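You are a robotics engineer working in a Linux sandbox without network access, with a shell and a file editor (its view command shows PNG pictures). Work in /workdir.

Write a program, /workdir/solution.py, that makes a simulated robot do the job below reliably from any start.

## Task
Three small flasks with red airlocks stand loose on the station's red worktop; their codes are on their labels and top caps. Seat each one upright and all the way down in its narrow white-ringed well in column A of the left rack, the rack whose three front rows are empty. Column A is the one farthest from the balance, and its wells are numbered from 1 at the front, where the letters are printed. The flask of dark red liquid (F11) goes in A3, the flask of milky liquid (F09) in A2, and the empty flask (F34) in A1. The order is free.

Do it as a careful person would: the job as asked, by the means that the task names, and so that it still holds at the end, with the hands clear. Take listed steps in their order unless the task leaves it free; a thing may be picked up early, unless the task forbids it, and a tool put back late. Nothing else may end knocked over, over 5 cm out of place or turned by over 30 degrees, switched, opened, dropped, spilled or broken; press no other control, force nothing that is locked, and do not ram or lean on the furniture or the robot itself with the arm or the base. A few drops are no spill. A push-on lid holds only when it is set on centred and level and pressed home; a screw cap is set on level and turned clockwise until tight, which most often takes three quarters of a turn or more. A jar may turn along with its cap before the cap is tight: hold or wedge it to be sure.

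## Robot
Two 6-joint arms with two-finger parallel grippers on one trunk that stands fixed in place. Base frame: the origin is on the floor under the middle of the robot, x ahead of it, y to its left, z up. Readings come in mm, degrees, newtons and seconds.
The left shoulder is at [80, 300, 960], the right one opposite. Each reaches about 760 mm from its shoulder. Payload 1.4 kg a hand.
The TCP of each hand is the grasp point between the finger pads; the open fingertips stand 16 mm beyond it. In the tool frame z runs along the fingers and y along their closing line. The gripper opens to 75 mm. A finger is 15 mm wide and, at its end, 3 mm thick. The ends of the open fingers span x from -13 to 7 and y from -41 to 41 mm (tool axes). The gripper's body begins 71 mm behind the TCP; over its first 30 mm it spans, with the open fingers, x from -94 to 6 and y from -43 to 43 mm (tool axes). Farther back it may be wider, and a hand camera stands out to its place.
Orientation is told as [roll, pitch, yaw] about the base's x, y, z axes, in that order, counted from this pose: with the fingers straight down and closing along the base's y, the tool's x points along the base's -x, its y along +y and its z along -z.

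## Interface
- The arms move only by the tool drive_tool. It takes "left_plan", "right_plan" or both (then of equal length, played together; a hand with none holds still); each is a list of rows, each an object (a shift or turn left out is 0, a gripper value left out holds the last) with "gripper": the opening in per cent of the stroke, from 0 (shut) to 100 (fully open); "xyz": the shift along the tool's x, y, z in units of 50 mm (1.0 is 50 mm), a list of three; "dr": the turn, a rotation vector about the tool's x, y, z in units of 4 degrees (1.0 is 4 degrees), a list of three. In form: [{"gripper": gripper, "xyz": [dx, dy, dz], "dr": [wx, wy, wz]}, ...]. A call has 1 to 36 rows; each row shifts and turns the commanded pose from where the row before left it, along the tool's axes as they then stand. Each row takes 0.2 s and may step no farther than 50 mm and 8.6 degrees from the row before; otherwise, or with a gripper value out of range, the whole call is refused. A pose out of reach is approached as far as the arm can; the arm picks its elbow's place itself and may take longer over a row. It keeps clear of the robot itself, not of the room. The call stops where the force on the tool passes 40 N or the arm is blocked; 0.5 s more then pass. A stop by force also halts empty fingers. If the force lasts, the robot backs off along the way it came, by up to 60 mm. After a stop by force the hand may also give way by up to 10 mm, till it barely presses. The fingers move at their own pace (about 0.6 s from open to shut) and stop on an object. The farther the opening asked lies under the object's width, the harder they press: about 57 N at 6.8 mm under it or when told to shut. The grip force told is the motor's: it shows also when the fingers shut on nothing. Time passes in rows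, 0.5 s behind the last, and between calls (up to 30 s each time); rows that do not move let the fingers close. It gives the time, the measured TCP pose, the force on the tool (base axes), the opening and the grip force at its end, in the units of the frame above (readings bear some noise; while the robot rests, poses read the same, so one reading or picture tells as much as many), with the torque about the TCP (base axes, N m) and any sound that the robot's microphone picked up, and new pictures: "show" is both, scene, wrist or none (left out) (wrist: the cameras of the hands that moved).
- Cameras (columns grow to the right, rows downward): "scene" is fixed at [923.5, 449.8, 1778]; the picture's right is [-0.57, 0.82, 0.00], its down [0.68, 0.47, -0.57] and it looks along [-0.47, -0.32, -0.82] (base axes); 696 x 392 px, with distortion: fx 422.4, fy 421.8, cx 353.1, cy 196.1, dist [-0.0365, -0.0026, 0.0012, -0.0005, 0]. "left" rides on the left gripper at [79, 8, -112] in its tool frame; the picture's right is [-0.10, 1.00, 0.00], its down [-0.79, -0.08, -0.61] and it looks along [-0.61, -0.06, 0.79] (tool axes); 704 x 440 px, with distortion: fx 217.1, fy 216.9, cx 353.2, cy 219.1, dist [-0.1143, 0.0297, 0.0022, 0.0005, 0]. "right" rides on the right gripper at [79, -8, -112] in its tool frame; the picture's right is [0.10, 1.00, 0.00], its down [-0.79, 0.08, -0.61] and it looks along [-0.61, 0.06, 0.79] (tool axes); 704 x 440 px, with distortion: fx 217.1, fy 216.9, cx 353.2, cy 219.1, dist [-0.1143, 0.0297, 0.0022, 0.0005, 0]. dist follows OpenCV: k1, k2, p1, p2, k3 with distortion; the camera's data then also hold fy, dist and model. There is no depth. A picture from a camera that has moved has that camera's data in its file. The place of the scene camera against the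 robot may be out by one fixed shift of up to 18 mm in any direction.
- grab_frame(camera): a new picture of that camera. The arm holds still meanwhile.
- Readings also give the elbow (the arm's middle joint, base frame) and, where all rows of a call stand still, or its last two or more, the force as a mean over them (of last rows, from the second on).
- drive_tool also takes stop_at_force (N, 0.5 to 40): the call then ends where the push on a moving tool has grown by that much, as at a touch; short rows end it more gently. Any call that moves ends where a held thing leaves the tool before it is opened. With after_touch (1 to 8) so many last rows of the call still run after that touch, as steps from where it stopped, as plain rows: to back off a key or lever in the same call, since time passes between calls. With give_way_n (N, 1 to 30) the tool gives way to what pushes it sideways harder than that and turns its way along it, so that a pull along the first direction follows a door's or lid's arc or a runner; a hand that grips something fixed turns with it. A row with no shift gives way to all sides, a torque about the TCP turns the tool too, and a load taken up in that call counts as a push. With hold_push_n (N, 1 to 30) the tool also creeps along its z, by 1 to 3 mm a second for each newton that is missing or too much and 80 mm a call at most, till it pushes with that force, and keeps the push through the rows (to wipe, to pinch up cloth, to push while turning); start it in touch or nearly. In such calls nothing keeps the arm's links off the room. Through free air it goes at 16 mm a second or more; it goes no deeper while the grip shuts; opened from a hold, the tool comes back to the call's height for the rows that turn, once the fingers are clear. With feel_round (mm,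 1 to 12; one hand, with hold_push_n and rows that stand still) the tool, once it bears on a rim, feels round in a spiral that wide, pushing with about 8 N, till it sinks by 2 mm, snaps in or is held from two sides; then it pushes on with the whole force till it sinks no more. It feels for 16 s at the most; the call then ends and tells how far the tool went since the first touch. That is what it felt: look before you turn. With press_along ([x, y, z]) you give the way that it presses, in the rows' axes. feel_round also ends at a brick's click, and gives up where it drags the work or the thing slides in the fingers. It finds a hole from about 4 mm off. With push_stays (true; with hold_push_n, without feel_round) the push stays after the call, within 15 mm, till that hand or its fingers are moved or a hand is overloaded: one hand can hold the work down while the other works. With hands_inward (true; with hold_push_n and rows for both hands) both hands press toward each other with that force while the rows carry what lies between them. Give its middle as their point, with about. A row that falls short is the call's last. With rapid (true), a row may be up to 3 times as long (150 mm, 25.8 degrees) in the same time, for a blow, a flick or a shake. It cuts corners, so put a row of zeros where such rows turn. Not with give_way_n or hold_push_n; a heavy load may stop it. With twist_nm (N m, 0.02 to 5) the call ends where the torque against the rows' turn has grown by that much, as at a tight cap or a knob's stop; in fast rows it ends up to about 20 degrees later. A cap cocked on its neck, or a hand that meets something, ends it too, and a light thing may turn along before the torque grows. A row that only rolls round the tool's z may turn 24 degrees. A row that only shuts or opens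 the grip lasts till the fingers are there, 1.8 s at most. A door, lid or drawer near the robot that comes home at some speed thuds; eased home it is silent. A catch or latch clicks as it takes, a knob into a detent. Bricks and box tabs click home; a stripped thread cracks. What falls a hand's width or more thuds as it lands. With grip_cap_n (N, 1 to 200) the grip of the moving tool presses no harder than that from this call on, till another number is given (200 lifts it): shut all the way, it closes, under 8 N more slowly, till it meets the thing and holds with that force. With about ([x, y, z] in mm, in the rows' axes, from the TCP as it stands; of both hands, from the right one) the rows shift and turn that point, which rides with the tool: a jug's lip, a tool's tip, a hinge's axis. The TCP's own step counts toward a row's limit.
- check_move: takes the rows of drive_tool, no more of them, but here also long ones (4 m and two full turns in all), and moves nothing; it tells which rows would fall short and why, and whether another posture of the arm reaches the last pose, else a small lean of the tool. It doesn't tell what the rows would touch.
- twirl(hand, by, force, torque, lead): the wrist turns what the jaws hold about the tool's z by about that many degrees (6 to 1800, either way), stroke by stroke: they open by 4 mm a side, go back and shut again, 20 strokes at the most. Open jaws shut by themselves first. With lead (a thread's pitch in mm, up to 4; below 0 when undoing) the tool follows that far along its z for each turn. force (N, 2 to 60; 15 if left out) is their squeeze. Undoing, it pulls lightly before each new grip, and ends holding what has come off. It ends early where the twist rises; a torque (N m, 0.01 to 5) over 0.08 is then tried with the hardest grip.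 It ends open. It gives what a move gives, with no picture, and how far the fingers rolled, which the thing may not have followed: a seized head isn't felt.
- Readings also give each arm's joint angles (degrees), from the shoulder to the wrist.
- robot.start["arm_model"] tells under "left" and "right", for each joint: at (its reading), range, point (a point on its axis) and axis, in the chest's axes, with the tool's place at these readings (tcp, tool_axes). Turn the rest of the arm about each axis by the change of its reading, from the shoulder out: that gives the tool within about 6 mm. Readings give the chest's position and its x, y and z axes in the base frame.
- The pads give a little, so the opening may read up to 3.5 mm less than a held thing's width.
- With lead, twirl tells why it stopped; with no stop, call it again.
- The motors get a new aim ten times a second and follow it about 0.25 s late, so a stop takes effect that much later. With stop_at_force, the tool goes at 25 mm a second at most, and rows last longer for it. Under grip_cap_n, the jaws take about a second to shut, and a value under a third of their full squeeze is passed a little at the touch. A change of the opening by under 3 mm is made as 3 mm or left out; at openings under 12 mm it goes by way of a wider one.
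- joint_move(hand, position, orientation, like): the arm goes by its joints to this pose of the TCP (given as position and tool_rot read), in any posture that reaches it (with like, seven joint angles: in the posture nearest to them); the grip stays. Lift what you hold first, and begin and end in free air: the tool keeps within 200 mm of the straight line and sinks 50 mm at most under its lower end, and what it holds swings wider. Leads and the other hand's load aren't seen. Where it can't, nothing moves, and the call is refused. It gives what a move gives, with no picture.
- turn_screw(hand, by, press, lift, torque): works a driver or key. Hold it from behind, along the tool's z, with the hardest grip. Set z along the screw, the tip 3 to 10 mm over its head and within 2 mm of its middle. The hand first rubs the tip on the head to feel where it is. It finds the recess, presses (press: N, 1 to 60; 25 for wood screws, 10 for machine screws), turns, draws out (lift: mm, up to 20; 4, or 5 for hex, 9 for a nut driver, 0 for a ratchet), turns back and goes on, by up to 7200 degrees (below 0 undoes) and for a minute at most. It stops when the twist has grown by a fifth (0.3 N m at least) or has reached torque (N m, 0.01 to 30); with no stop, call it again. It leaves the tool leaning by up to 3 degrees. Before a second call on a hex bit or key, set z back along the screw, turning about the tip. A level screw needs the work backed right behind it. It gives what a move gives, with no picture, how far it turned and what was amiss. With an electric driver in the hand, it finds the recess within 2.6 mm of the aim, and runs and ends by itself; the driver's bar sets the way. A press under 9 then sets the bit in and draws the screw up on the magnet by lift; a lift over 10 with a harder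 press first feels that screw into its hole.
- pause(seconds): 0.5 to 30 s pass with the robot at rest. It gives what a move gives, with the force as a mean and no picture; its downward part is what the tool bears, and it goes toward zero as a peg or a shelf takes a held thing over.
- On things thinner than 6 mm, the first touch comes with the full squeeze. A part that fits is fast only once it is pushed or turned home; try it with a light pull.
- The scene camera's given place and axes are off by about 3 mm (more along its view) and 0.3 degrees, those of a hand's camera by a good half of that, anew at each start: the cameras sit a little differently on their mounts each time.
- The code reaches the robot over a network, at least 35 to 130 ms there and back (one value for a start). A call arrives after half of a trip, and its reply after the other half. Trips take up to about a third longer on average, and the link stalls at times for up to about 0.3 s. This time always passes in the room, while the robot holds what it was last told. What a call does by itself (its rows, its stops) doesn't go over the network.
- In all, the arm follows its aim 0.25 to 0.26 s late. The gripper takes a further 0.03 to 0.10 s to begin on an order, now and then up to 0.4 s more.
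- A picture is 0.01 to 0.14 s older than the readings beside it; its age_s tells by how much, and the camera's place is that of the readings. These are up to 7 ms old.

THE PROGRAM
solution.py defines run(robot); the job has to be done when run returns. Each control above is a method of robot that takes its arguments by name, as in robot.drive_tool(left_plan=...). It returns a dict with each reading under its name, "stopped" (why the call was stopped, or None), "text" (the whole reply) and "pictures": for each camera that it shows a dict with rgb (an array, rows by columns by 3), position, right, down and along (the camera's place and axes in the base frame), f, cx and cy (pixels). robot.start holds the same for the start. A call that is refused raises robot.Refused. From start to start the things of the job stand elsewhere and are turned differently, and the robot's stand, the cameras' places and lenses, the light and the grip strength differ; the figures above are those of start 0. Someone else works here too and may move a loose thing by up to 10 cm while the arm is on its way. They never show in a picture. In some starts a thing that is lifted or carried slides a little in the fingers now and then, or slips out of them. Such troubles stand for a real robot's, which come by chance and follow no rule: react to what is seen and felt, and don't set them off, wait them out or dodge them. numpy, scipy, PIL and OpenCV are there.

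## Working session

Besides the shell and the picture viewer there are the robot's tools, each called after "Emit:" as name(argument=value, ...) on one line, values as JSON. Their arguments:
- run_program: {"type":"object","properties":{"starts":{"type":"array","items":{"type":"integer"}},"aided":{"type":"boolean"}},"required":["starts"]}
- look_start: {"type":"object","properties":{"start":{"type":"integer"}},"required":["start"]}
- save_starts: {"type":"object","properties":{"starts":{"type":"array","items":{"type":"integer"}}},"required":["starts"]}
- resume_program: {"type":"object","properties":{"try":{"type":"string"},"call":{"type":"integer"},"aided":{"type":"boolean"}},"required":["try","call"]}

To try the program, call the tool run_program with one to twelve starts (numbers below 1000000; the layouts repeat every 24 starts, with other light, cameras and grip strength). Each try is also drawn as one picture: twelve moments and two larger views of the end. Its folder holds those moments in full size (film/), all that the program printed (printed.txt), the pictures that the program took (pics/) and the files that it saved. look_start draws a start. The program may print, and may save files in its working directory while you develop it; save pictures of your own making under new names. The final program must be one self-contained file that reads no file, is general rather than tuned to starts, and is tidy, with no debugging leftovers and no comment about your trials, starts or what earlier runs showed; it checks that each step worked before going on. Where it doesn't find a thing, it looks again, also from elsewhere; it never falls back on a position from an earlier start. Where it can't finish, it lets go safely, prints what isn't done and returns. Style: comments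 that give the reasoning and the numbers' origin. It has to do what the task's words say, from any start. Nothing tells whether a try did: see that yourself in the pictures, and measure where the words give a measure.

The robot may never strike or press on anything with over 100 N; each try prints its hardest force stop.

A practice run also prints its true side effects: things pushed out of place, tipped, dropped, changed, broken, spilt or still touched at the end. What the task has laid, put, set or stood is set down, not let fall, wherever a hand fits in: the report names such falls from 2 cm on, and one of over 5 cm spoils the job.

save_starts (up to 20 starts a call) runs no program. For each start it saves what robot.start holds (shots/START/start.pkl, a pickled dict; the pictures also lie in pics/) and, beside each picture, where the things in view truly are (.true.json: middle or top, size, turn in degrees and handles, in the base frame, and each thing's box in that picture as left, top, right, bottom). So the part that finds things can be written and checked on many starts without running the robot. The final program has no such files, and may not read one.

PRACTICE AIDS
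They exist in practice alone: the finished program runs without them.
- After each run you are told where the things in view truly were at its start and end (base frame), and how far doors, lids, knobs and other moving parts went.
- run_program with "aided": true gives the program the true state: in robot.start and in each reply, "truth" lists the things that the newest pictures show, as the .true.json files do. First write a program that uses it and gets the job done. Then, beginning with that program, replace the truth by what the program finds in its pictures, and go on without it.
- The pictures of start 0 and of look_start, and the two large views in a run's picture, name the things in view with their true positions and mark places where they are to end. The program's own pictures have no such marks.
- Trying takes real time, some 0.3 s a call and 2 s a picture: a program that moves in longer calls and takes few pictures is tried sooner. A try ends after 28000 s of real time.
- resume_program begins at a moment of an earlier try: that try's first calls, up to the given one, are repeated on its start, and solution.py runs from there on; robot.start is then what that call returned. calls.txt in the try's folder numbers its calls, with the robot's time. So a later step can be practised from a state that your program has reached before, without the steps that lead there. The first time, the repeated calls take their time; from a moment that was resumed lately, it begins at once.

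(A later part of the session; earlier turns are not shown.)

```bash
cd /workdir; cat dev/parts/3_flasks.py dev/parts/4_plan.py
```

```text
def facing(view, feet, spots):
    """Pixels of spots (toward the camera, to the side, up) on flasks with their feet here."""
    toward = unit((view.eye - feet) * [1, 1, 0])[:, None]
    spots = np.asarray(spots, float)
    return view.project(feet[:, None] + spots[:, :1] * toward + spots[:, 1:2] * np.cross(Z, toward)
                        + spots[:, 2:] * Z)


def flask_match(view, feet, crimson):
    """From 0 to about 0.5: a crimson cap and collar with grey glass between, and less red beside."""
    def mean(*spots):
        pixels, inside = facing(view, feet, spots)
        return np.where(inside.all(1), sample(crimson, pixels).mean(1), np.nan)

    cap = mean((13, -8, 221), (16, 0, 217), (16, 0, 225), (13, 8, 221))
    collar = mean((17, -14, 153), (22, 0, 145), (22, 0, 161), (17, 14, 153))
    glass = mean((13, -5, 190), (14, 0, 180), (14, 0, 198), (13, 5, 190))
    beside = mean((0, -24, 221), (0, 24, 221), (-16, 0, 244), (0, -30, 153), (0, 30, 153))
    return np.nan_to_num(np.maximum(np.minimum(cap, collar) - 0.7 * np.maximum(glass, 0) - 0.7 * beside, 0))


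def spot_flasks(views, feet, count):
    """The best `count` of these possible places of a flask, as (foot, match in each view).

    A flask that is found uses up its pixels, so that lines of sight which cross elsewhere find
    nothing more.
    """
    maps = [view.crimson.copy() for view in views]
    found = []
    for _ in range(count):
        matches = np.array([flask_match(view, feet, image) for view, image in zip(views, maps)])
        best = np.argmax((matches ** 2).sum(0))
        found.append((feet[best], matches[:, best]))
        for view, image in zip(views, maps):
            for radius, *heights in (CAP, COLLAR):
                rim = feet[best] + (radius + 1) * level(np.arange(0, 360, 30.0))
                pixels, inside = view.project(np.concatenate([rim + h * Z for h in heights]))
                if inside.any():
                    cv2.fillConvexPoly(image, cv2.convexHull(np.int32(pixels.round())), 0.2)
        feet = feet[np.linalg.norm(feet - feet[best], axis=1) > 2 * BODY[0]]
    return found


def grid(low, high, step, height):
    xs, ys = (np.arange(a, b + 0.1, step) for a, b in zip(low, high))
    return np.array([(x, y, height) for x in xs for y in ys])


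def drum_outline(eye, radius, bottom, top):
    """Outline of an upright drum on the z axis, seen from `eye`: points, and the way inward."""
    bearing = np.degrees(np.arctan2(eye[1], eye[0]))
    graze = np.degrees(np.arccos(radius / np.hypot(*eye[:2])))
    edges = [[radius * side + height * Z, -side]
             for side in level(bearing + np.array([-graze, graze]))
             for height in np.linspace(bottom + 3, top - 3, 10)]
    # A top that is seen from above is crimson up to its far rim; an underside looks grey.
    for height, inward, rim in ((bottom, Z, 0), (top, -Z, 180 if eye[2] > top else 0)):
        edges += [[radius * side + height * Z, inward] for side in level(bearing + rim + np.linspace(-60, 60, 12))]
    return np.swapaxes(edges, 0, 1)


def measure_flask(view, pose, reach, parts):
    """Fit the outline of these crimson parts of a flask that is expected at this pose.

    It is looked for within `reach` along the pose's three axes.  Gives the pose found and how
    much more crimson the outline's inside is than its outside: about 0.4 for a true fit.
    """
    eye = carry(np.linalg.inv(pose), view.eye[None])[0]
    points, inward = np.concatenate([drum_outline(eye, *part) for part in parts], 1)
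    pixel = np.linalg.norm(points - eye, axis=1, keepdims=True) / view.focal[0]
    # The hue tells the right edges from others, but it fades before the glossy sides end.  The
    # step in colour places them; it lies a little inside, as the bright side bleeds over it.
    best, reach = np.zeros(3), np.asarray(reach, float)
    for span, step in ((reach, 1.0), (np.minimum(reach, 0.9), 0.3)):
        shifts = best + np.array(list(itertools.product(*(np.arange(-half, half + 0.01, step) for half in span))))

        def inside(image, depth):
            return sample(image, view.project(carry(pose, points + depth * pixel * inward + shifts[:, None]))[0])

        hue = (np.minimum(inside(view.crimson, 4), 0.5) - np.maximum(inside(view.crimson, -2), 0)).mean(1)
        edge = np.sqrt(np.linalg.norm(inside(view.rgb, 1.1) - inside(view.rgb, -0.5), axis=2)).mean(1)
        index = np.argmax(edge + (8 if step == 1 else 2) * hue - 0.3 * ((shifts / (reach + 0.1)) ** 2).sum(1))
        best = shifts[index]
    return pose @ rigid(best), hue[index]


def body_colour(views, foot, others):
    """A flask's lower body as (its red against its collar's, green against red), or None if hidden."""
    spots = [(27, side, up) for side in (-12, -6, 0, 6, 12) for up in (16, 26, 36, 46)]
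    colours = []
    for view in views:
        sight = view.eye - (foot + 30 * Z)
        line = foot + 30 * Z + np.outer(np.linspace(0.05, 1, 40), sight)
        pixels, inside = facing(view, foot[None], spots)
        collar, collar_inside = facing(view, foot[None], [(20, side, GRIP_HEIGHT) for side in (-8, 0, 8)])
        if inside.all() and collar_inside.all() and distances(line, others).min() > 0:
            red, green, _ = np.median(sample(view.rgb, pixels[0]), 0)
            colours.append([np.log((red + 1) / np.median(sample(view.red, collar))), green / (red + 1)])
    return np.median(colours, 0) if colours else None


# ------------------------------------------------------------------------------------- planning

CARRY_GAP = 25.0                # a foot's height over the plate before it goes down into a well
LIFT = 40.0                     # a flask goes straight up this far before it is carried off
HOVER = np.array([-45.0, 0, 105.0])     # from a grasp to where the fingers are over any cap
RETREATS = np.array([[-45.0, 0, 100.0], [-10.0, 0, 100.0]])     # ways out from a seated flask
OPEN, AJAR, SHUT = 75.0, 58.0, 43.0     # between the fingers: wide, letting go, on a collar
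SAFE_GAP = 8.0                  # twice what a settled, calibrated hand may be off
IMPOSSIBLE = 1000.0

Move = namedtuple("Move", "cost grasp goal heading retreat")

# Fixed things as boxes that reach down to the floor: middle (x, y), half sizes (x, y), top.
FURNITURE = np.array([
    [0, -200, 2000, 2000, TABLE_Z],
    [225, -155, 298, 325, PLATE_Z],     # the rack, with the valve and cable at its left
    [420, -150, 178, 260, 1130],        # the flasks in its back rows
    [150, -700, 260, 220, 1030]])       # the balance


def chain(first, last, count):
    return np.linspace(first, last, count, dtype=float)


def hand_balls(opening):
    """The hand as balls (x, y, z, radius) in the tool's frame, with the fingers this far apart."""
    half = opening / 2
    fingers = [chain((-3, side * (half - 3), 8, 8), (x, side * (half + 9), -58, 13), 5)
               for side in (-1, 1) for x in (-12, -62)]
    rail = [chain((x, -22, -84, 22), (x, 22, -84, 22), 3) for x in (-16, -72)]
    motor = chain((-44, 0, -110, 34), (-44, 0, -240, 42), 5)
    camera = [chain((-5, 0, -125, 9), (60, 0, -122, 9), 5), [(84, 0, -120, 24)]]
    return np.concatenate([*fingers, *rail, motor, *camera])


def flask_balls(in_hand):
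    """The body of a held flask as balls in the tool's frame; small ones make up its flat foot."""
    balls = np.r_[chain((0, 0, 29, 29), (0, 0, 95, 29), 3),
                  [(*(23 * way + 6 * Z), 6) for way in level(np.arange(0, 360, 45.0))]]
    return np.c_[carry(in_hand, balls[:, :3]), balls[:, 3]]


def distances(points, feet, widen=0.0):
    """How far each point is from the furniture, and from flasks with their feet here."""
    def beyond(aside, above):
        return (np.hypot(np.maximum(aside, 0), np.maximum(above, 0))
                + np.minimum(np.maximum(aside, above), 0))

    to_furniture, to_flasks = np.inf, np.full(points.shape[:-1], np.inf)
    for box in FURNITURE:
        aside = beyond(*np.moveaxis(np.abs(points[..., :2] - box[:2]) - box[2:4], -1, 0))
        to_furniture = np.minimum(to_furniture, beyond(aside, points[..., 2] - box[4]))
    for foot in feet:
        aside = np.linalg.norm(points[..., :2] - foot[:2], axis=-1) - widen
        for radius, _, top in (PORT, BODY, COLLAR, CAP):
            to_flasks = np.minimum(to_flasks, beyond(aside - radius, points[..., 2] - foot[2] - top - 3))
    return np.minimum(to_furniture, to_flasks)


def clearance(poses, balls, feet, widen=0.0):
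    return (distances(carry(poses, balls[:, :3]), feet, widen) - balls[:, 3]).min(-1)


def joint_margin(arm, poses):
    """Degrees left to the nearest joint limit; below 0 a pose is out of reach."""
    joints = arm.calibration.joints(poses)
    return np.minimum(joints - JOINT_LOW, JOINT_HIGH - joints).min(-1)


def shifted(stance, offset):
    """A stance moved by (ahead, 0, up) as the hand faces."""
    stance = np.array(stance, float)
    stance[..., :3] += offset[0] * level(stance[..., 3]) + offset[2] * Z
    return stance


def stance_cost(arm, stances, opening, feet):
    """The cost of passing through all of these stances (first axis): tight spots, strained joints."""
    poses = hand_pose(stances)
    gap = clearance(poses, hand_balls(opening), feet).min(0)
    margin = joint_margin(arm, poses).min(0)
    cost = (np.maximum(30 - gap, 0) / 10) ** 2 + (np.maximum(12 - margin, 0) / 8) ** 2
    return cost + IMPOSSIBLE * ((gap < SAFE_GAP) | (margin < 0))


def plan_move(arm, foot, goal, others):
    """The best way to take the flask at `foot` and stand it at `goal`, past the other flasks.

    The flask stays upright, so the hand keeps one pitch throughout; its heading is free at either
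    end.  Steep pitches show more of the rack to the camera but reach less far.  Gives the cost,
    the stance of the grasp, the heading at the goal and the way out from there.
    """
    pitches, turns = np.meshgrid(np.arange(10, 41, 5.0), np.arange(-50, 51, 5.0), indexing="ij")

    def options(place):
        outward = place - arm.calibration.origin[:3, 3]
        headings = np.degrees(np.arctan2(outward[1], outward[0])) + turns
        return np.dstack([place + GRIP_HEIGHT * Z + 0 * turns[..., None], headings, pitches])

    grasps, ends = options(foot), options(goal)
    path = [shifted(grasps, offset) for offset in (*chain(0 * HOVER, HOVER, 4), LIFT * Z)]
    take = stance_cost(arm, path, OPEN, others) + (turns / 30) ** 2
    rise = PLATE_Z + CARRY_GAP - goal[2] if goal[2] > TABLE_Z else LIFT
    lower = stance_cost(arm, [shifted(ends, up * Z) for up in chain(0, rise, 4)], SHUT, others)
    leave = [stance_cost(arm, [shifted(ends, offset) for offset in chain(0 * way, way, 5)], AJAR, others)
             for way in RETREATS]
    put = np.maximum(lower, np.min(leave, 0)) + (turns / 30) ** 2
    costs = take.min(1) + put.min(1) + ((40 - pitches[:, 0]) / 15) ** 2
    best = np.argmin(costs)
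    end = best, np.argmin(put[best])
    return Move(costs[best], grasps[best, np.argmin(take[best])], goal, ends[end][3],
                RETREATS[np.argmin([cost[end] for cost in leave])])


def plan_route(arm, start, goal, balls, feet, keep_pitch, lowest):
    """Stances that lead from start to goal, by a random search over two stances on the way."""
    def judge(vias):
        corners = np.concatenate([np.broadcast_to(start, (len(vias), 1, 5)), vias,
                                  np.broadcast_to(goal, (len(vias), 1, 5))], 1)
        poses = hand_pose(np.linspace(corners[:, :-1], corners[:, 1:], 14, axis=2))
        lengths = np.linalg.norm(np.diff(corners, axis=1) * [1, 1, 1, 3, 3], axis=2)
        gaps = clearance(poses, balls, feet)
        # A loose flask may be shifted meanwhile, so it is better to pass over than beside it.
        wary = clearance(poses, balls, [foot for foot in feet if foot[2] < TABLE_Z + 10], widen=80)
        strain = (1 + (np.maximum(45 - gaps, 0) / 8) ** 2 + np.clip(15 - wary, 0, 40) / 20
                  + (np.maximum(8 - (margins := joint_margin(arm, poses)), 0) / 4) ** 2)
        # The ends are given; the way between may be as tight as they are.
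        ends = (0, 0, 0), (0, -1, -1)
        fine = ((gaps.min((1, 2)) >= min(SAFE_GAP + 4, *(gaps[end] - 2 for end in ends)))
                & (margins.min((1, 2)) >= min(0, *(margins[end] - 1 for end in ends))))
        return (strain.mean(2) * lengths).sum(1) + 1e6 * ~fine

    best = chain(start, goal, 4)[1:3]
    spread = np.array([90, 90, 70, 20, 0 if keep_pitch else 10])
    for scale in (1, 1, 0.5, 0.25):
        vias = best + RANDOM.normal(size=(120, 2, 5)) * spread * scale * RANDOM.uniform(size=(120, 1, 1))
        vias[:2] = best, np.array([start, goal]) + [0, 0, 40, 0, 0]
        vias[..., 2] = np.maximum(vias[..., 2], lowest)
        costs = judge(vias)
        best = vias[np.argmin(costs)]
    if costs.min() >= 1e6:
        raise Trouble("no free way for the hand")
    return [*best, goal]
```

```bash
cd /workdir; cat dev/parts/5_arm.py dev/parts/6_job.py; cat dev/hook.py; cat dev/d.sh
```

```text
# -------------------------------------------------------------------------------------- driving

STILL = {"xyz": [0, 0, 0]}


class Arm:
    """Drives one arm to true poses.

    Each joint acts like a spring with friction: it gives way under a load and comes to rest short
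    of its command.  Both are allowed for in the command, and a running trim takes up the rest.
    A joint at rest sticks and then jumps, so tiny corrections only add noise: the arm is placed
    by moves of some centimetres, which end within about 2 mm.
    """
    COMPLIANCE = np.array([0.65, 0.65, 1.0, 6.0, 6.0, 6.0])     # degrees per N m, from the sag
    SLACK = np.array([0.15, 0.55, 0.5, 0.5, 0.27, 0.25])        # the lag of a sliding joint
    JUMP = np.array([0.15, 0.3, 0.35, 0.35, 0.25, 0.25])        # half of a stuck joint's least step

    def __init__(self, robot, side):
        self.robot, self.side, self.reply = robot, side, robot.start
        self.calibration = Calibration(rigid(ARM_ORIGIN[side]))
        self.aim = self.joints
        self.command = forward(self.aim)
        self.trim = np.zeros(6)
        self.load = 0.0         # the weight that the hand bears, in newtons

    @property
    def read_pose(self):
        turn = Rotation.from_euler("xyz", self.reply[self.side + "_tool_rot"], degrees=True)
        return rigid(self.reply[self.side + "_position"], turn.as_matrix()) @ spin(Y, 180.0)

    @property
    def joints(self):
        """Worked out from the pose, which places the tool more finely than the joints' readings."""
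        return inverse(np.linalg.inv(rigid(ARM_ORIGIN[self.side])) @ self.read_pose)

    @property
    def pose(self):
        return self.calibration.pose(self.joints, self.load)

    @property
    def stance(self):
        """Where the hand is meant to be."""
        return stance_of(self.calibration.pose(self.aim, self.load))

    @property
    def width(self):
        return self.reply[self.side + "_width"]

    def post(self, reach, swing, height, pitch, turn=0):
        """A stance given from the arm's first axis, with the hand turned from straight out."""
        place = reach * level(swing) + (height - ARM_ORIGIN[self.side][2]) * Z
        return stance_of(self.calibration.frame @ hand_pose([*place, swing + turn, pitch]))

    def needed(self, slack=0.0):
        """The command that brings the joints to their aims."""
        return forward(self.aim + self.trim + slack - self.load * self.COMPLIANCE * levers(self.aim))

    def rows_to(self, command):
        step, rows = between(self.command, command), []
        pieces = int(max(np.linalg.norm(step[:3]) / 48, np.linalg.norm(step[3:]) / 8)) + 1
        for piece in range(pieces):     # a row may go 50 mm and turn 8.6 degrees
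            row = between(self.command, command) / (pieces - piece)
            rows.append({"xyz": (row[:3] / 50).tolist(), "dr": (row[3:] / 4).tolist()})
            self.command = self.command @ twist(row)
        return rows

    def send(self, rows, show="none"):
        for first in range(0, len(rows), 36):
            self.reply = self.robot.drive_tool(**{self.side + "_plan": rows[first:first + 36]}, show=show)
            if reason := self.reply["stopped"]:
                self.anchor()
                raise Trouble(f"the {self.side} arm {reason}")

    def anchor(self):
        """After a stop the command is unknown; a move by the joints to where the hand is sets it."""
        self.aim = self.joints
        self.command = self.needed()
        pose = rigid(ARM_ORIGIN[self.side]) @ self.command @ spin(Y, 180.0)
        turn = Rotation.from_matrix(pose[:3, :3]).as_euler("xyz", degrees=True)
        self.reply = self.robot.joint_move(hand=self.side, position=pose[:3, 3].tolist(), orientation=turn.tolist(),
                                           like=list(self.reply[self.side + "_joint angles"]))

    def move(self, *stances, step=28.0, load=None):
        """Go through these stances in straight lines, about `step` mm a row, easing in and out.

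        A new load is taken up over the first four rows.
        """
        corners = np.array([self.stance, *stances])
        lengths = np.linalg.norm(np.diff(corners, axis=0) * [1, 1, 1, 5, 5], axis=1) + 1e-6
        marks = np.r_[0, np.cumsum(lengths)] / lengths.sum()
        times = np.linspace(0, 1, max(int(lengths.sum() / step) + 3, 5))[1:]
        times -= 0.6 * np.sin(2 * np.pi * times) / (2 * np.pi)
        path = np.stack([np.interp(times, marks, column) for column in corners.T], 1)
        loads = np.interp(np.arange(len(path)), [-1, 3], [self.load, self.load if load is None else load])
        rows, way, last = [], np.zeros(6), self.joints
        for self.aim, self.load in zip(self.calibration.joints(hand_pose(path), loads[:, None]), loads):
            sliding = np.abs(self.aim - last) > self.JUMP
            way, last = np.where(sliding, np.sign(self.aim - last), way), np.where(sliding, self.aim, last)
            rows += self.rows_to(self.needed(way * self.SLACK))
        self.send(rows)

    def rest(self):
        """Come to rest in free air, and learn from how far the joints then are from their aims.

        The slack is taken off the command: the robot takes a loaded hand that rests 60 mm under
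        its command for blocked.
        """
        for _ in range(8):              # near full stretch the elbow creeps on for seconds
            before = self.joints
            self.send(self.rows_to(self.needed()))
            if np.abs(self.joints - before).max() < 0.3:
                break
        self.trim = np.clip(self.trim + 0.4 * (self.aim - self.joints), -2, 2)

    def grip(self, opening):
        self.send([{"gripper": 100 * opening / OPEN}, STILL])

    def picture(self):
        self.send([STILL], show="wrist")
        return View(self.reply["pictures"][self.side], self.read_pose)

    def look(self):
        """A picture with its true pose; where it shows the rack, it adds to the calibration."""
        view = self.picture()
        view.tool = self.pose
        sighting = sight_rack(view, self.calibration.doubt(self.joints, self.load))
        if sighting:
            self.calibration.learn(self.joints, self.load, *sighting[:2])
        view.tool = self.pose
        return view

    def calibrate(self, posts):
        """Find the rack from one of these posts and take up its frame."""
        for post in posts:
            self.move(self.post(*post))
            self.rest()
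            sighting = find_rack(self.picture())
            if sighting:
                true, read = sighting[0], self.read_pose
                turn = spin(Z, stance_of(true)[3] - stance_of(read)[3])
                shift = rigid((true - turn @ read)[:3, 3] * [1, 1, 0])
                self.calibration = Calibration(shift @ turn @ rigid(ARM_ORIGIN[self.side]))
                self.calibration.learn(self.joints, 0.0, *sighting[:2])
                return
        raise Trouble(f"the {self.side} hand does not find the rack")

# -------------------------------------------------------------------------------------- the job

# Posts, as Arm.post takes them, high enough to pass over any flask.
PARK = (260, 0, 1200, 48)
RACK_POSTS = {"left": [PARK, (400, 0, 1200, 40), (300, 20, 1200, 45, -15), (400, -20, 1200, 40, 20)],
              "right": [(490, 38, 1210, 30), (520, 25, 1190, 26), (440, 45, 1220, 33, -10)]}
SURVEY_POSTS = [(260, 0, 1200, 48), (170, -30, 1180, 48), (450, -3, 1195, 30, -45),
                (420, -35, 1200, 38), (440, -45, 1195, 32, 45), (200, -55, 1190, 48, 10)]

# What body_colour gives for each flask, and how much that varies with the light.
COLOURS = {"F11": (-0.55, 0.35), "F09": (0.52, 0.75), "F34": (0.5, 0.49)}
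COLOUR_SPREAD = np.array([0.2, 0.06])
ENTRY = 22.0
CAPS = {"F11": (16.1, 206.5, 228.0), "F09": (16.1, 211.5, 233.0), "F34": (16.1, 205.5, 227.0)}
WEIGHTS = {"F11": 3.3, "F09": 3.3, "F34": 1.7}      # newtons, from the arm's sag


def seat(code):
    return well(ROWS[code]) + WELL_FLOOR_Z * Z


class Job:
    def __init__(self, robot):
        self.left, self.right = Arm(robot, "left"), Arm(robot, "right")
        self.loose = {}         # the feet of the flasks on the worktop, by code
        self.seated = {}        # and of those in their wells
        self.in_hand = None     # the pose of the held flask in the tool's frame

    def feet(self, but=None):
        return [foot for code, foot in {**self.loose, **self.seated}.items() if code != but]

    def start(self):
        """Raise both hands, which start beside the worktop, over the flasks; find the rack."""
        for arm in (self.right, self.left):
            arm.move(shifted(arm.stance, 110 * Z))
            outward = arm.stance[:2] - ARM_ORIGIN[arm.side][:2]
            arm.move(arm.post(PARK[0], np.degrees(np.arctan2(outward[1], outward[0])), *PARK[2:]))
        self.left.calibrate(RACK_POSTS["left"])
        # The calibration has to be best where the arm reaches out over column A.
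        toward = carry(np.linalg.inv(self.left.calibration.frame), well(2)[None])[0]
        for reach, height, pitch in ((430, 1170, 40), (530, 1145, 30)):
            self.travel(self.left, self.left.post(reach, np.degrees(np.arctan2(toward[1], toward[0])), height, pitch))
            self.left.look()

    def travel(self, arm, goal, but=None):
        held = self.in_hand is not None
        balls = np.r_[hand_balls(SHUT), flask_balls(self.in_hand)] if held else hand_balls(OPEN)
        lowest = 0 if self.loose else min(arm.stance[2], goal[2])
        arm.move(*plan_route(arm, arm.stance, goal, balls, self.feet(but), held, lowest))
        arm.rest()

    def survey(self):
        """Find and name the flasks that are still loose, looking from more posts until it is sure."""
        codes = [code for code in ROWS if code not in self.seated]
        views, self.loose = [], {}
        for post in SURVEY_POSTS:
            self.travel(self.left, self.left.post(*post))
            views.append(self.left.look())
            if len(views) < 3:
                continue
            found = spot_flasks(views, grid(*WORKTOP, 4, TABLE_Z), len(codes))
            if any((matches ** 2).sum() < 0.18 for _, matches in found):    # clutter gives 0.12
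                continue
            feet = [foot for foot, _ in found]
            colours = [body_colour(views, foot, [other for other in feet if other is not foot]
                                   + list(self.seated.values())) for foot in feet]
            ranking = sorted((sum(np.linalg.norm((colour - COLOURS[code]) / COLOUR_SPREAD)
                                  for code, colour in zip(names, colours) if colour is not None), names)
                             for names in itertools.permutations(codes))
            if len(ranking) == 1 or ranking[1][0] - ranking[0][0] > 2.5:
                self.loose = dict(zip(ranking[0][1], feet))
                return
        raise Trouble("not all loose flasks are seen")

    def plan(self):
        """The cheapest order for the left arm, as a list of (code, move)."""
        moves, plans = {}, []
        for order in itertools.permutations(self.loose):
            plan = []
            for index, code in enumerate(order):
                key = code, frozenset(order[:index])
                if key not in moves:
                    others = ([seat(done) for done in order[:index]] + list(self.seated.values())
                              + [self.loose[later] for later in order[index + 1:]])
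                    moves[key] = plan_move(self.left, self.loose[code], seat(code), others)
                plan.append((code, moves[key]))
            plans.append(plan)
        return min(plans, key=lambda plan: sum(move.cost for _, move in plan))

    def take(self, arm, code, grasp):
        """Come down on a flask's collar, looking three times on the way, and lift the flask."""
        def stance(share):
            return shifted(np.r_[self.loose[code] + GRIP_HEIGHT * Z, grasp[3:]], share * HOVER)

        def measure(reach, parts):
            pose, hue = measure_flask(arm.look(), rigid(self.loose[code]) @ spin(Z, grasp[3]), reach, parts)
            if hue < 0.15:
                raise Trouble(f"{code} is not where it was")
            self.loose[code] = pose[:3, 3]

        self.travel(arm, stance(1))
        view, foot = arm.look(), self.loose[code]
        (foot, match), = spot_flasks([view], grid(foot[:2] - 24, foot[:2] + 24, 2, foot[2]), 1)
        pose, hue = measure_flask(view, rigid(foot) @ spin(Z, grasp[3]), (16, 4, 2), (CAPS[code], COLLAR))
        if match[0] < 0.25 or hue < 0.15:
            raise Trouble(f"{code} is not where it was")
        self.loose[code] = pose[:3, 3]
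        arm.move(stance(0.5), step=15)
        arm.rest()
        measure((8, 6, 3), (CAPS[code], COLLAR))
        for _ in range(4):
            arm.move(stance(0), step=12)
            arm.rest()
            measure((5, 6, 4), (COLLAR,))
            miss = (arm.pose[:3, 3] - stance(0)[:3]) @ spin(Z, grasp[3])[:3, :3]
            if np.all(np.abs(miss) < (3.5, 4, 3.5)):
                break
            arm.move(stance(0.3), step=12)
        arm.grip(0)
        # The fingers bring the flask to their middle and set it square to their closing line.
        collar = carry(np.linalg.inv(arm.pose), self.loose[code][None] + GRIP_HEIGHT * Z)[0]
        self.in_hand = rigid(collar * [1, 0, 1]) @ spin(Y, -90 - stance_of(arm.pose)[4]) @ rigid(-GRIP_HEIGHT * Z)
        self.check_hold(arm)
        arm.move(shifted(arm.stance, LIFT * Z), step=8, load=WEIGHTS[code])
        self.check_hold(arm)

    def check_hold(self, arm):
        """See that the flask is still held by its collar, and follow it if it has slid."""
        view = arm.look()
        if abs(arm.width - SHUT) > 3:
            raise Trouble("the fingers are not on the collar")
        pose, hue = measure_flask(view, view.tool @ self.in_hand, (0, 2, 12), (COLLAR,))
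        if hue > 0.15:
            self.in_hand = np.linalg.inv(view.tool) @ pose

    def holding(self, foot, heading):
        """The stance that holds the flask upright with its foot here."""
        return stance_of(rigid(foot) @ spin(Z, heading) @ np.linalg.inv(self.in_hand))

    def foot(self, arm):
        return (arm.pose @ self.in_hand)[:3, 3]

    def enter(self, arm, mouth, heading):
        """Lower the foot into the mouth of a well; tells whether it went in."""
        arm.move(self.holding(mouth + 8 * Z, heading), self.holding(mouth - ENTRY * Z, heading), step=7)
        for radius in (3, 5):
            if not PLATE_Z - ENTRY / 2 < self.foot(arm)[2] < PLATE_Z - 1:
                break
            circle = radius * level(heading + np.arange(180, 541, 45.0)) - ENTRY * Z
            arm.move(*[self.holding(mouth + offset, heading) for offset in circle], step=3)
        return self.foot(arm)[2] < PLATE_Z - ENTRY / 2

    def insert(self, arm, code, move):
        ahead, aside = level(move.heading), level(move.heading + 90)
        mouth = np.r_[move.goal[:2], PLATE_Z]
        self.travel(arm, self.holding(mouth - 3 * ahead + CARRY_GAP * Z, move.heading), but=code)
        for back, left in ((3, 0), (8, 0), (5, 6), (5, -6), (-3, 0), (14, 0), (3, 0)):
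            self.check_hold(arm)
            spot = mouth - back * ahead + left * aside
            if self.enter(arm, spot, move.heading):
                break
            arm.move(self.holding(spot + CARRY_GAP * Z, move.heading), step=10)
            arm.rest()
        else:
            raise Trouble(f"{code} does not go into its well")
        arm.move(self.holding(move.goal - 2 * ahead - 4 * Z, move.heading), step=7)
        arm.move(arm.stance, load=0.0)
        self.check_hold(arm)
        if self.foot(arm)[2] > WELL_FLOOR_Z + 6:
            raise Trouble(f"{code} sticks in its well")

    def release(self, arm, move):
        arm.grip(AJAR)
        self.in_hand = None
        arm.move(shifted(arm.stance, move.retreat), step=12)
        arm.grip(OPEN)

    def step(self):
        self.survey()
        code, move = self.plan()[0]
        if move.cost >= IMPOSSIBLE:
            raise SystemError(f"{code} is out of reach")
        self.take(self.left, code, move.grasp)
        self.insert(self.left, code, move)
        self.release(self.left, move)
        self.seated[code] = move.goal
        del self.loose[code]
        self.left.rest()
        measure_flask(self.left.look(), rigid(move.goal) @ spin(Z, move.heading), (4, 6, 12), (CAPS[code], COLLAR))

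    def run(self):
        self.start()
        for _ in range(6):
            try:
                self.step()
            except Trouble as trouble:
                print(trouble)
                if self.in_hand is not None:
                    self.left.look()
                    return
                self.left.move(shifted(self.left.stance, HOVER * (self.left.stance[2] < 1100)), step=12)
            if len(self.seated) == len(ROWS):
                break
        self.travel(self.left, self.left.post(*PARK))


def run(robot):
    try:
        Job(robot).run()
    except Trouble as trouble:
        print(trouble)


# ======================= dev hook
import pickle, traceback, sys as _sys
np.set_printoptions(precision=1,suppress=True,linewidth=200)
_run=run; _LOG=[]; _J=[]; _OUT=open('dbg.txt','w')
def dbg(*a): print(*a,file=_OUT,flush=True)
def _where():
    f=_sys._getframe(1); out=[]
    while f:
        if isinstance(f.f_locals.get('self'),Job) and not f.f_code.co_name.startswith('_') : out.append(f'{f.f_code.co_name}')
        f=f.f_back
    return '/'.join(out[::-1][1:])
_B=[None]
def _truth(r):
    t=r.get('truth')
    if not t: return []
    t=t['things'] if isinstance(t,dict) else t
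    if _B[0] is None and _J[0].left.calibration.sightings:
        a=(rigid(ARM_ORIGIN['left'])@np.linalg.inv(_J[0].left.calibration.origin))[:3,3]
        o,h=min([((692.,238.),0.),((568.6,339.2),45.),((533.2,303.8),45.)],key=lambda c:np.linalg.norm(a[:2]-c[0]))
        if 'truth' in _J[0].left.robot.start:
            w=[np.array(e['top']) for e in _J[0].left.robot.start['truth'] if e['name']=='left rack well A1']
            if w: o,h=min([((692.,238.),0.),((568.6,339.2),45.),((533.2,303.8),45.)],key=lambda c:np.linalg.norm(w[0][:2]-c[0]))
        _B[0]=np.linalg.inv(rigid([*o,0])@spin(Z,h))
    if _B[0] is None: return []
    P=lambda n:[(carry(_B[0],np.array([e['centre']],float))[0],e) for e in t if e['name']==n]
    out=[]
    for a,e in P('airlock'):
        fl=[x for x in P('small fermentation flask') if np.linalg.norm(x[0]-a)<125 and abs(x[1]['yaw']-e['yaw'])<8]
        if not fl: continue
        c,f=min(fl,key=lambda x:np.linalg.norm(x[0]-a)); y=np.radians(f['yaw'])
        c=c+11*(_B[0][:3,:3]@[-np.sin(y),np.cos(y),0])
        caps=[x[0] for x in P('vent cap') if np.linalg.norm(x[0]-a)<45]
        ax=unit((caps[0] if caps else a)-c); out.append((c-79.5*ax,ax,f['tilt']))
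    return out
_send=Arm.send
def send(self,rows,show='none'):
    try: _send(self,rows,show)
    finally:
        J=_J[0]; r=self.reply; ih=None if J.in_hand is None else J.in_hand.copy()
        _LOG.append(dict(tag=_where(),side=self.side,r=r,aim=self.aim.copy(),q=self.joints,trim=self.trim.copy(),cmd=self.command.copy(),load=self.load,ih=ih,pose=self.pose,values=self.calibration.values.copy(),origin=self.calibration.origin,n=len(rows)))
        pt=ih[:3,3] if ih is not None else np.zeros(3); h=self.stance[3]; H=spin(Z,h)[:3,:3].T
        txt=f"{len(_LOG):3d} {self.side[0]} t{r['time_s']:.0f} {_where()} n{len(rows)} at {carry(self.pose,pt[None])[0]} h{h:.0f} p{stance_of(self.pose)[4]:.1f} miss {H@((self.pose-self.calibration.pose(self.aim,self.load))[:3]@np.r_[pt,1])} lag {np.linalg.norm((self.command-forward(self.joints))[:3,3]):.0f} e {self.joints-self.aim} trim {self.trim} w{self.width}"
        if r.get('stopped'): txt+=' STOP '+str(r['stopped'])
        if 'sound' in r.get('text','') or 'heard' in r.get('text',''): txt+=' SOUND '+str([l for l in r['text'].split('\n') if 'sound' in l or 'heard' in l])
        dbg(txt)
        if show!='none':
            T=_truth(r); _LOG[-1]['true']=T
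            if ih is not None and T:
                F=self.pose@ih; f,ax,tl=min(T,key=lambda x:np.linalg.norm(x[0]-F[:3,3]))
                dbg('      TRUE-model: foot',H@(f-F[:3,3]),'collar',H@(f+GRIP_HEIGHT*ax-F[:3,3]-GRIP_HEIGHT*F[:3,2]),'tilt',np.degrees(H@ax)[:2],'foot at',f,'IH',carry(np.linalg.inv(self.pose),(f+GRIP_HEIGHT*ax)[None])[0])
            elif T: dbg('      TRUE',*[f for f,_,_ in T if f[0]<230])
Arm.send=send
_sr=sight_rack
def sight_rack(view,doubt):
    t=view.tool.copy(); res=_sr(view,doubt)
    if not _sys._getframe(1).f_code.co_name.startswith('find'):
        dbg('      rack',None if res is None else f'n{res[2]} innov {between(t,res[0])} sd {np.sqrt(np.diag(res[1]))}')
    return res
def _wrap(name,fmt):
    g=globals()[name]
    def w(*a,**k):
        res=g(*a,**k); dbg('     ',name,fmt(res,*a,**k)); return res
    globals()[name]=w
_wrap('measure_flask',lambda r,v,p,*a,**k:f'{r[0][:3,3]} change {between(p@rigid(GRIP_HEIGHT*Z),r[0]@rigid(GRIP_HEIGHT*Z))} share {r[1]:.2f}')
_wrap('spot_flasks',lambda r,*a:[(f.round().tolist(),(100*m).round().tolist()) for f,m in r])
_wrap('body_colour',lambda r,*a:None if r is None else r.round(2).tolist())
_wrap('plan_route',lambda r,*a,**k:[x.round().tolist() for x in r])
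_init=Job.__init__
def __init__(self,robot): _J.append(self); _init(self,robot)
Job.__init__=__init__
def run(robot):
    try: _run(robot)
    except Exception: traceback.print_exc(); dbg(traceback.format_exc())
    finally: pickle.dump(_LOG,open('log.pkl','wb'))
#!/bin/bash
# d.sh run from to : compact debug view
awk -v a=$2 -v b=$3 '/^ *[0-9]+ [lr] t/{n=$1} n>=a&&n<=b' /workdir/runs/$1/dbg.txt | grep -v plan_route | sed -e 's/  */ /g' -e 's/\[ /[/g' -e 's/ \]/]/g' -e 's/ trim \[[^]]*\]//' -e 's/ sd \[[^]]*\]//' | cut -c1-${4:-200}
```

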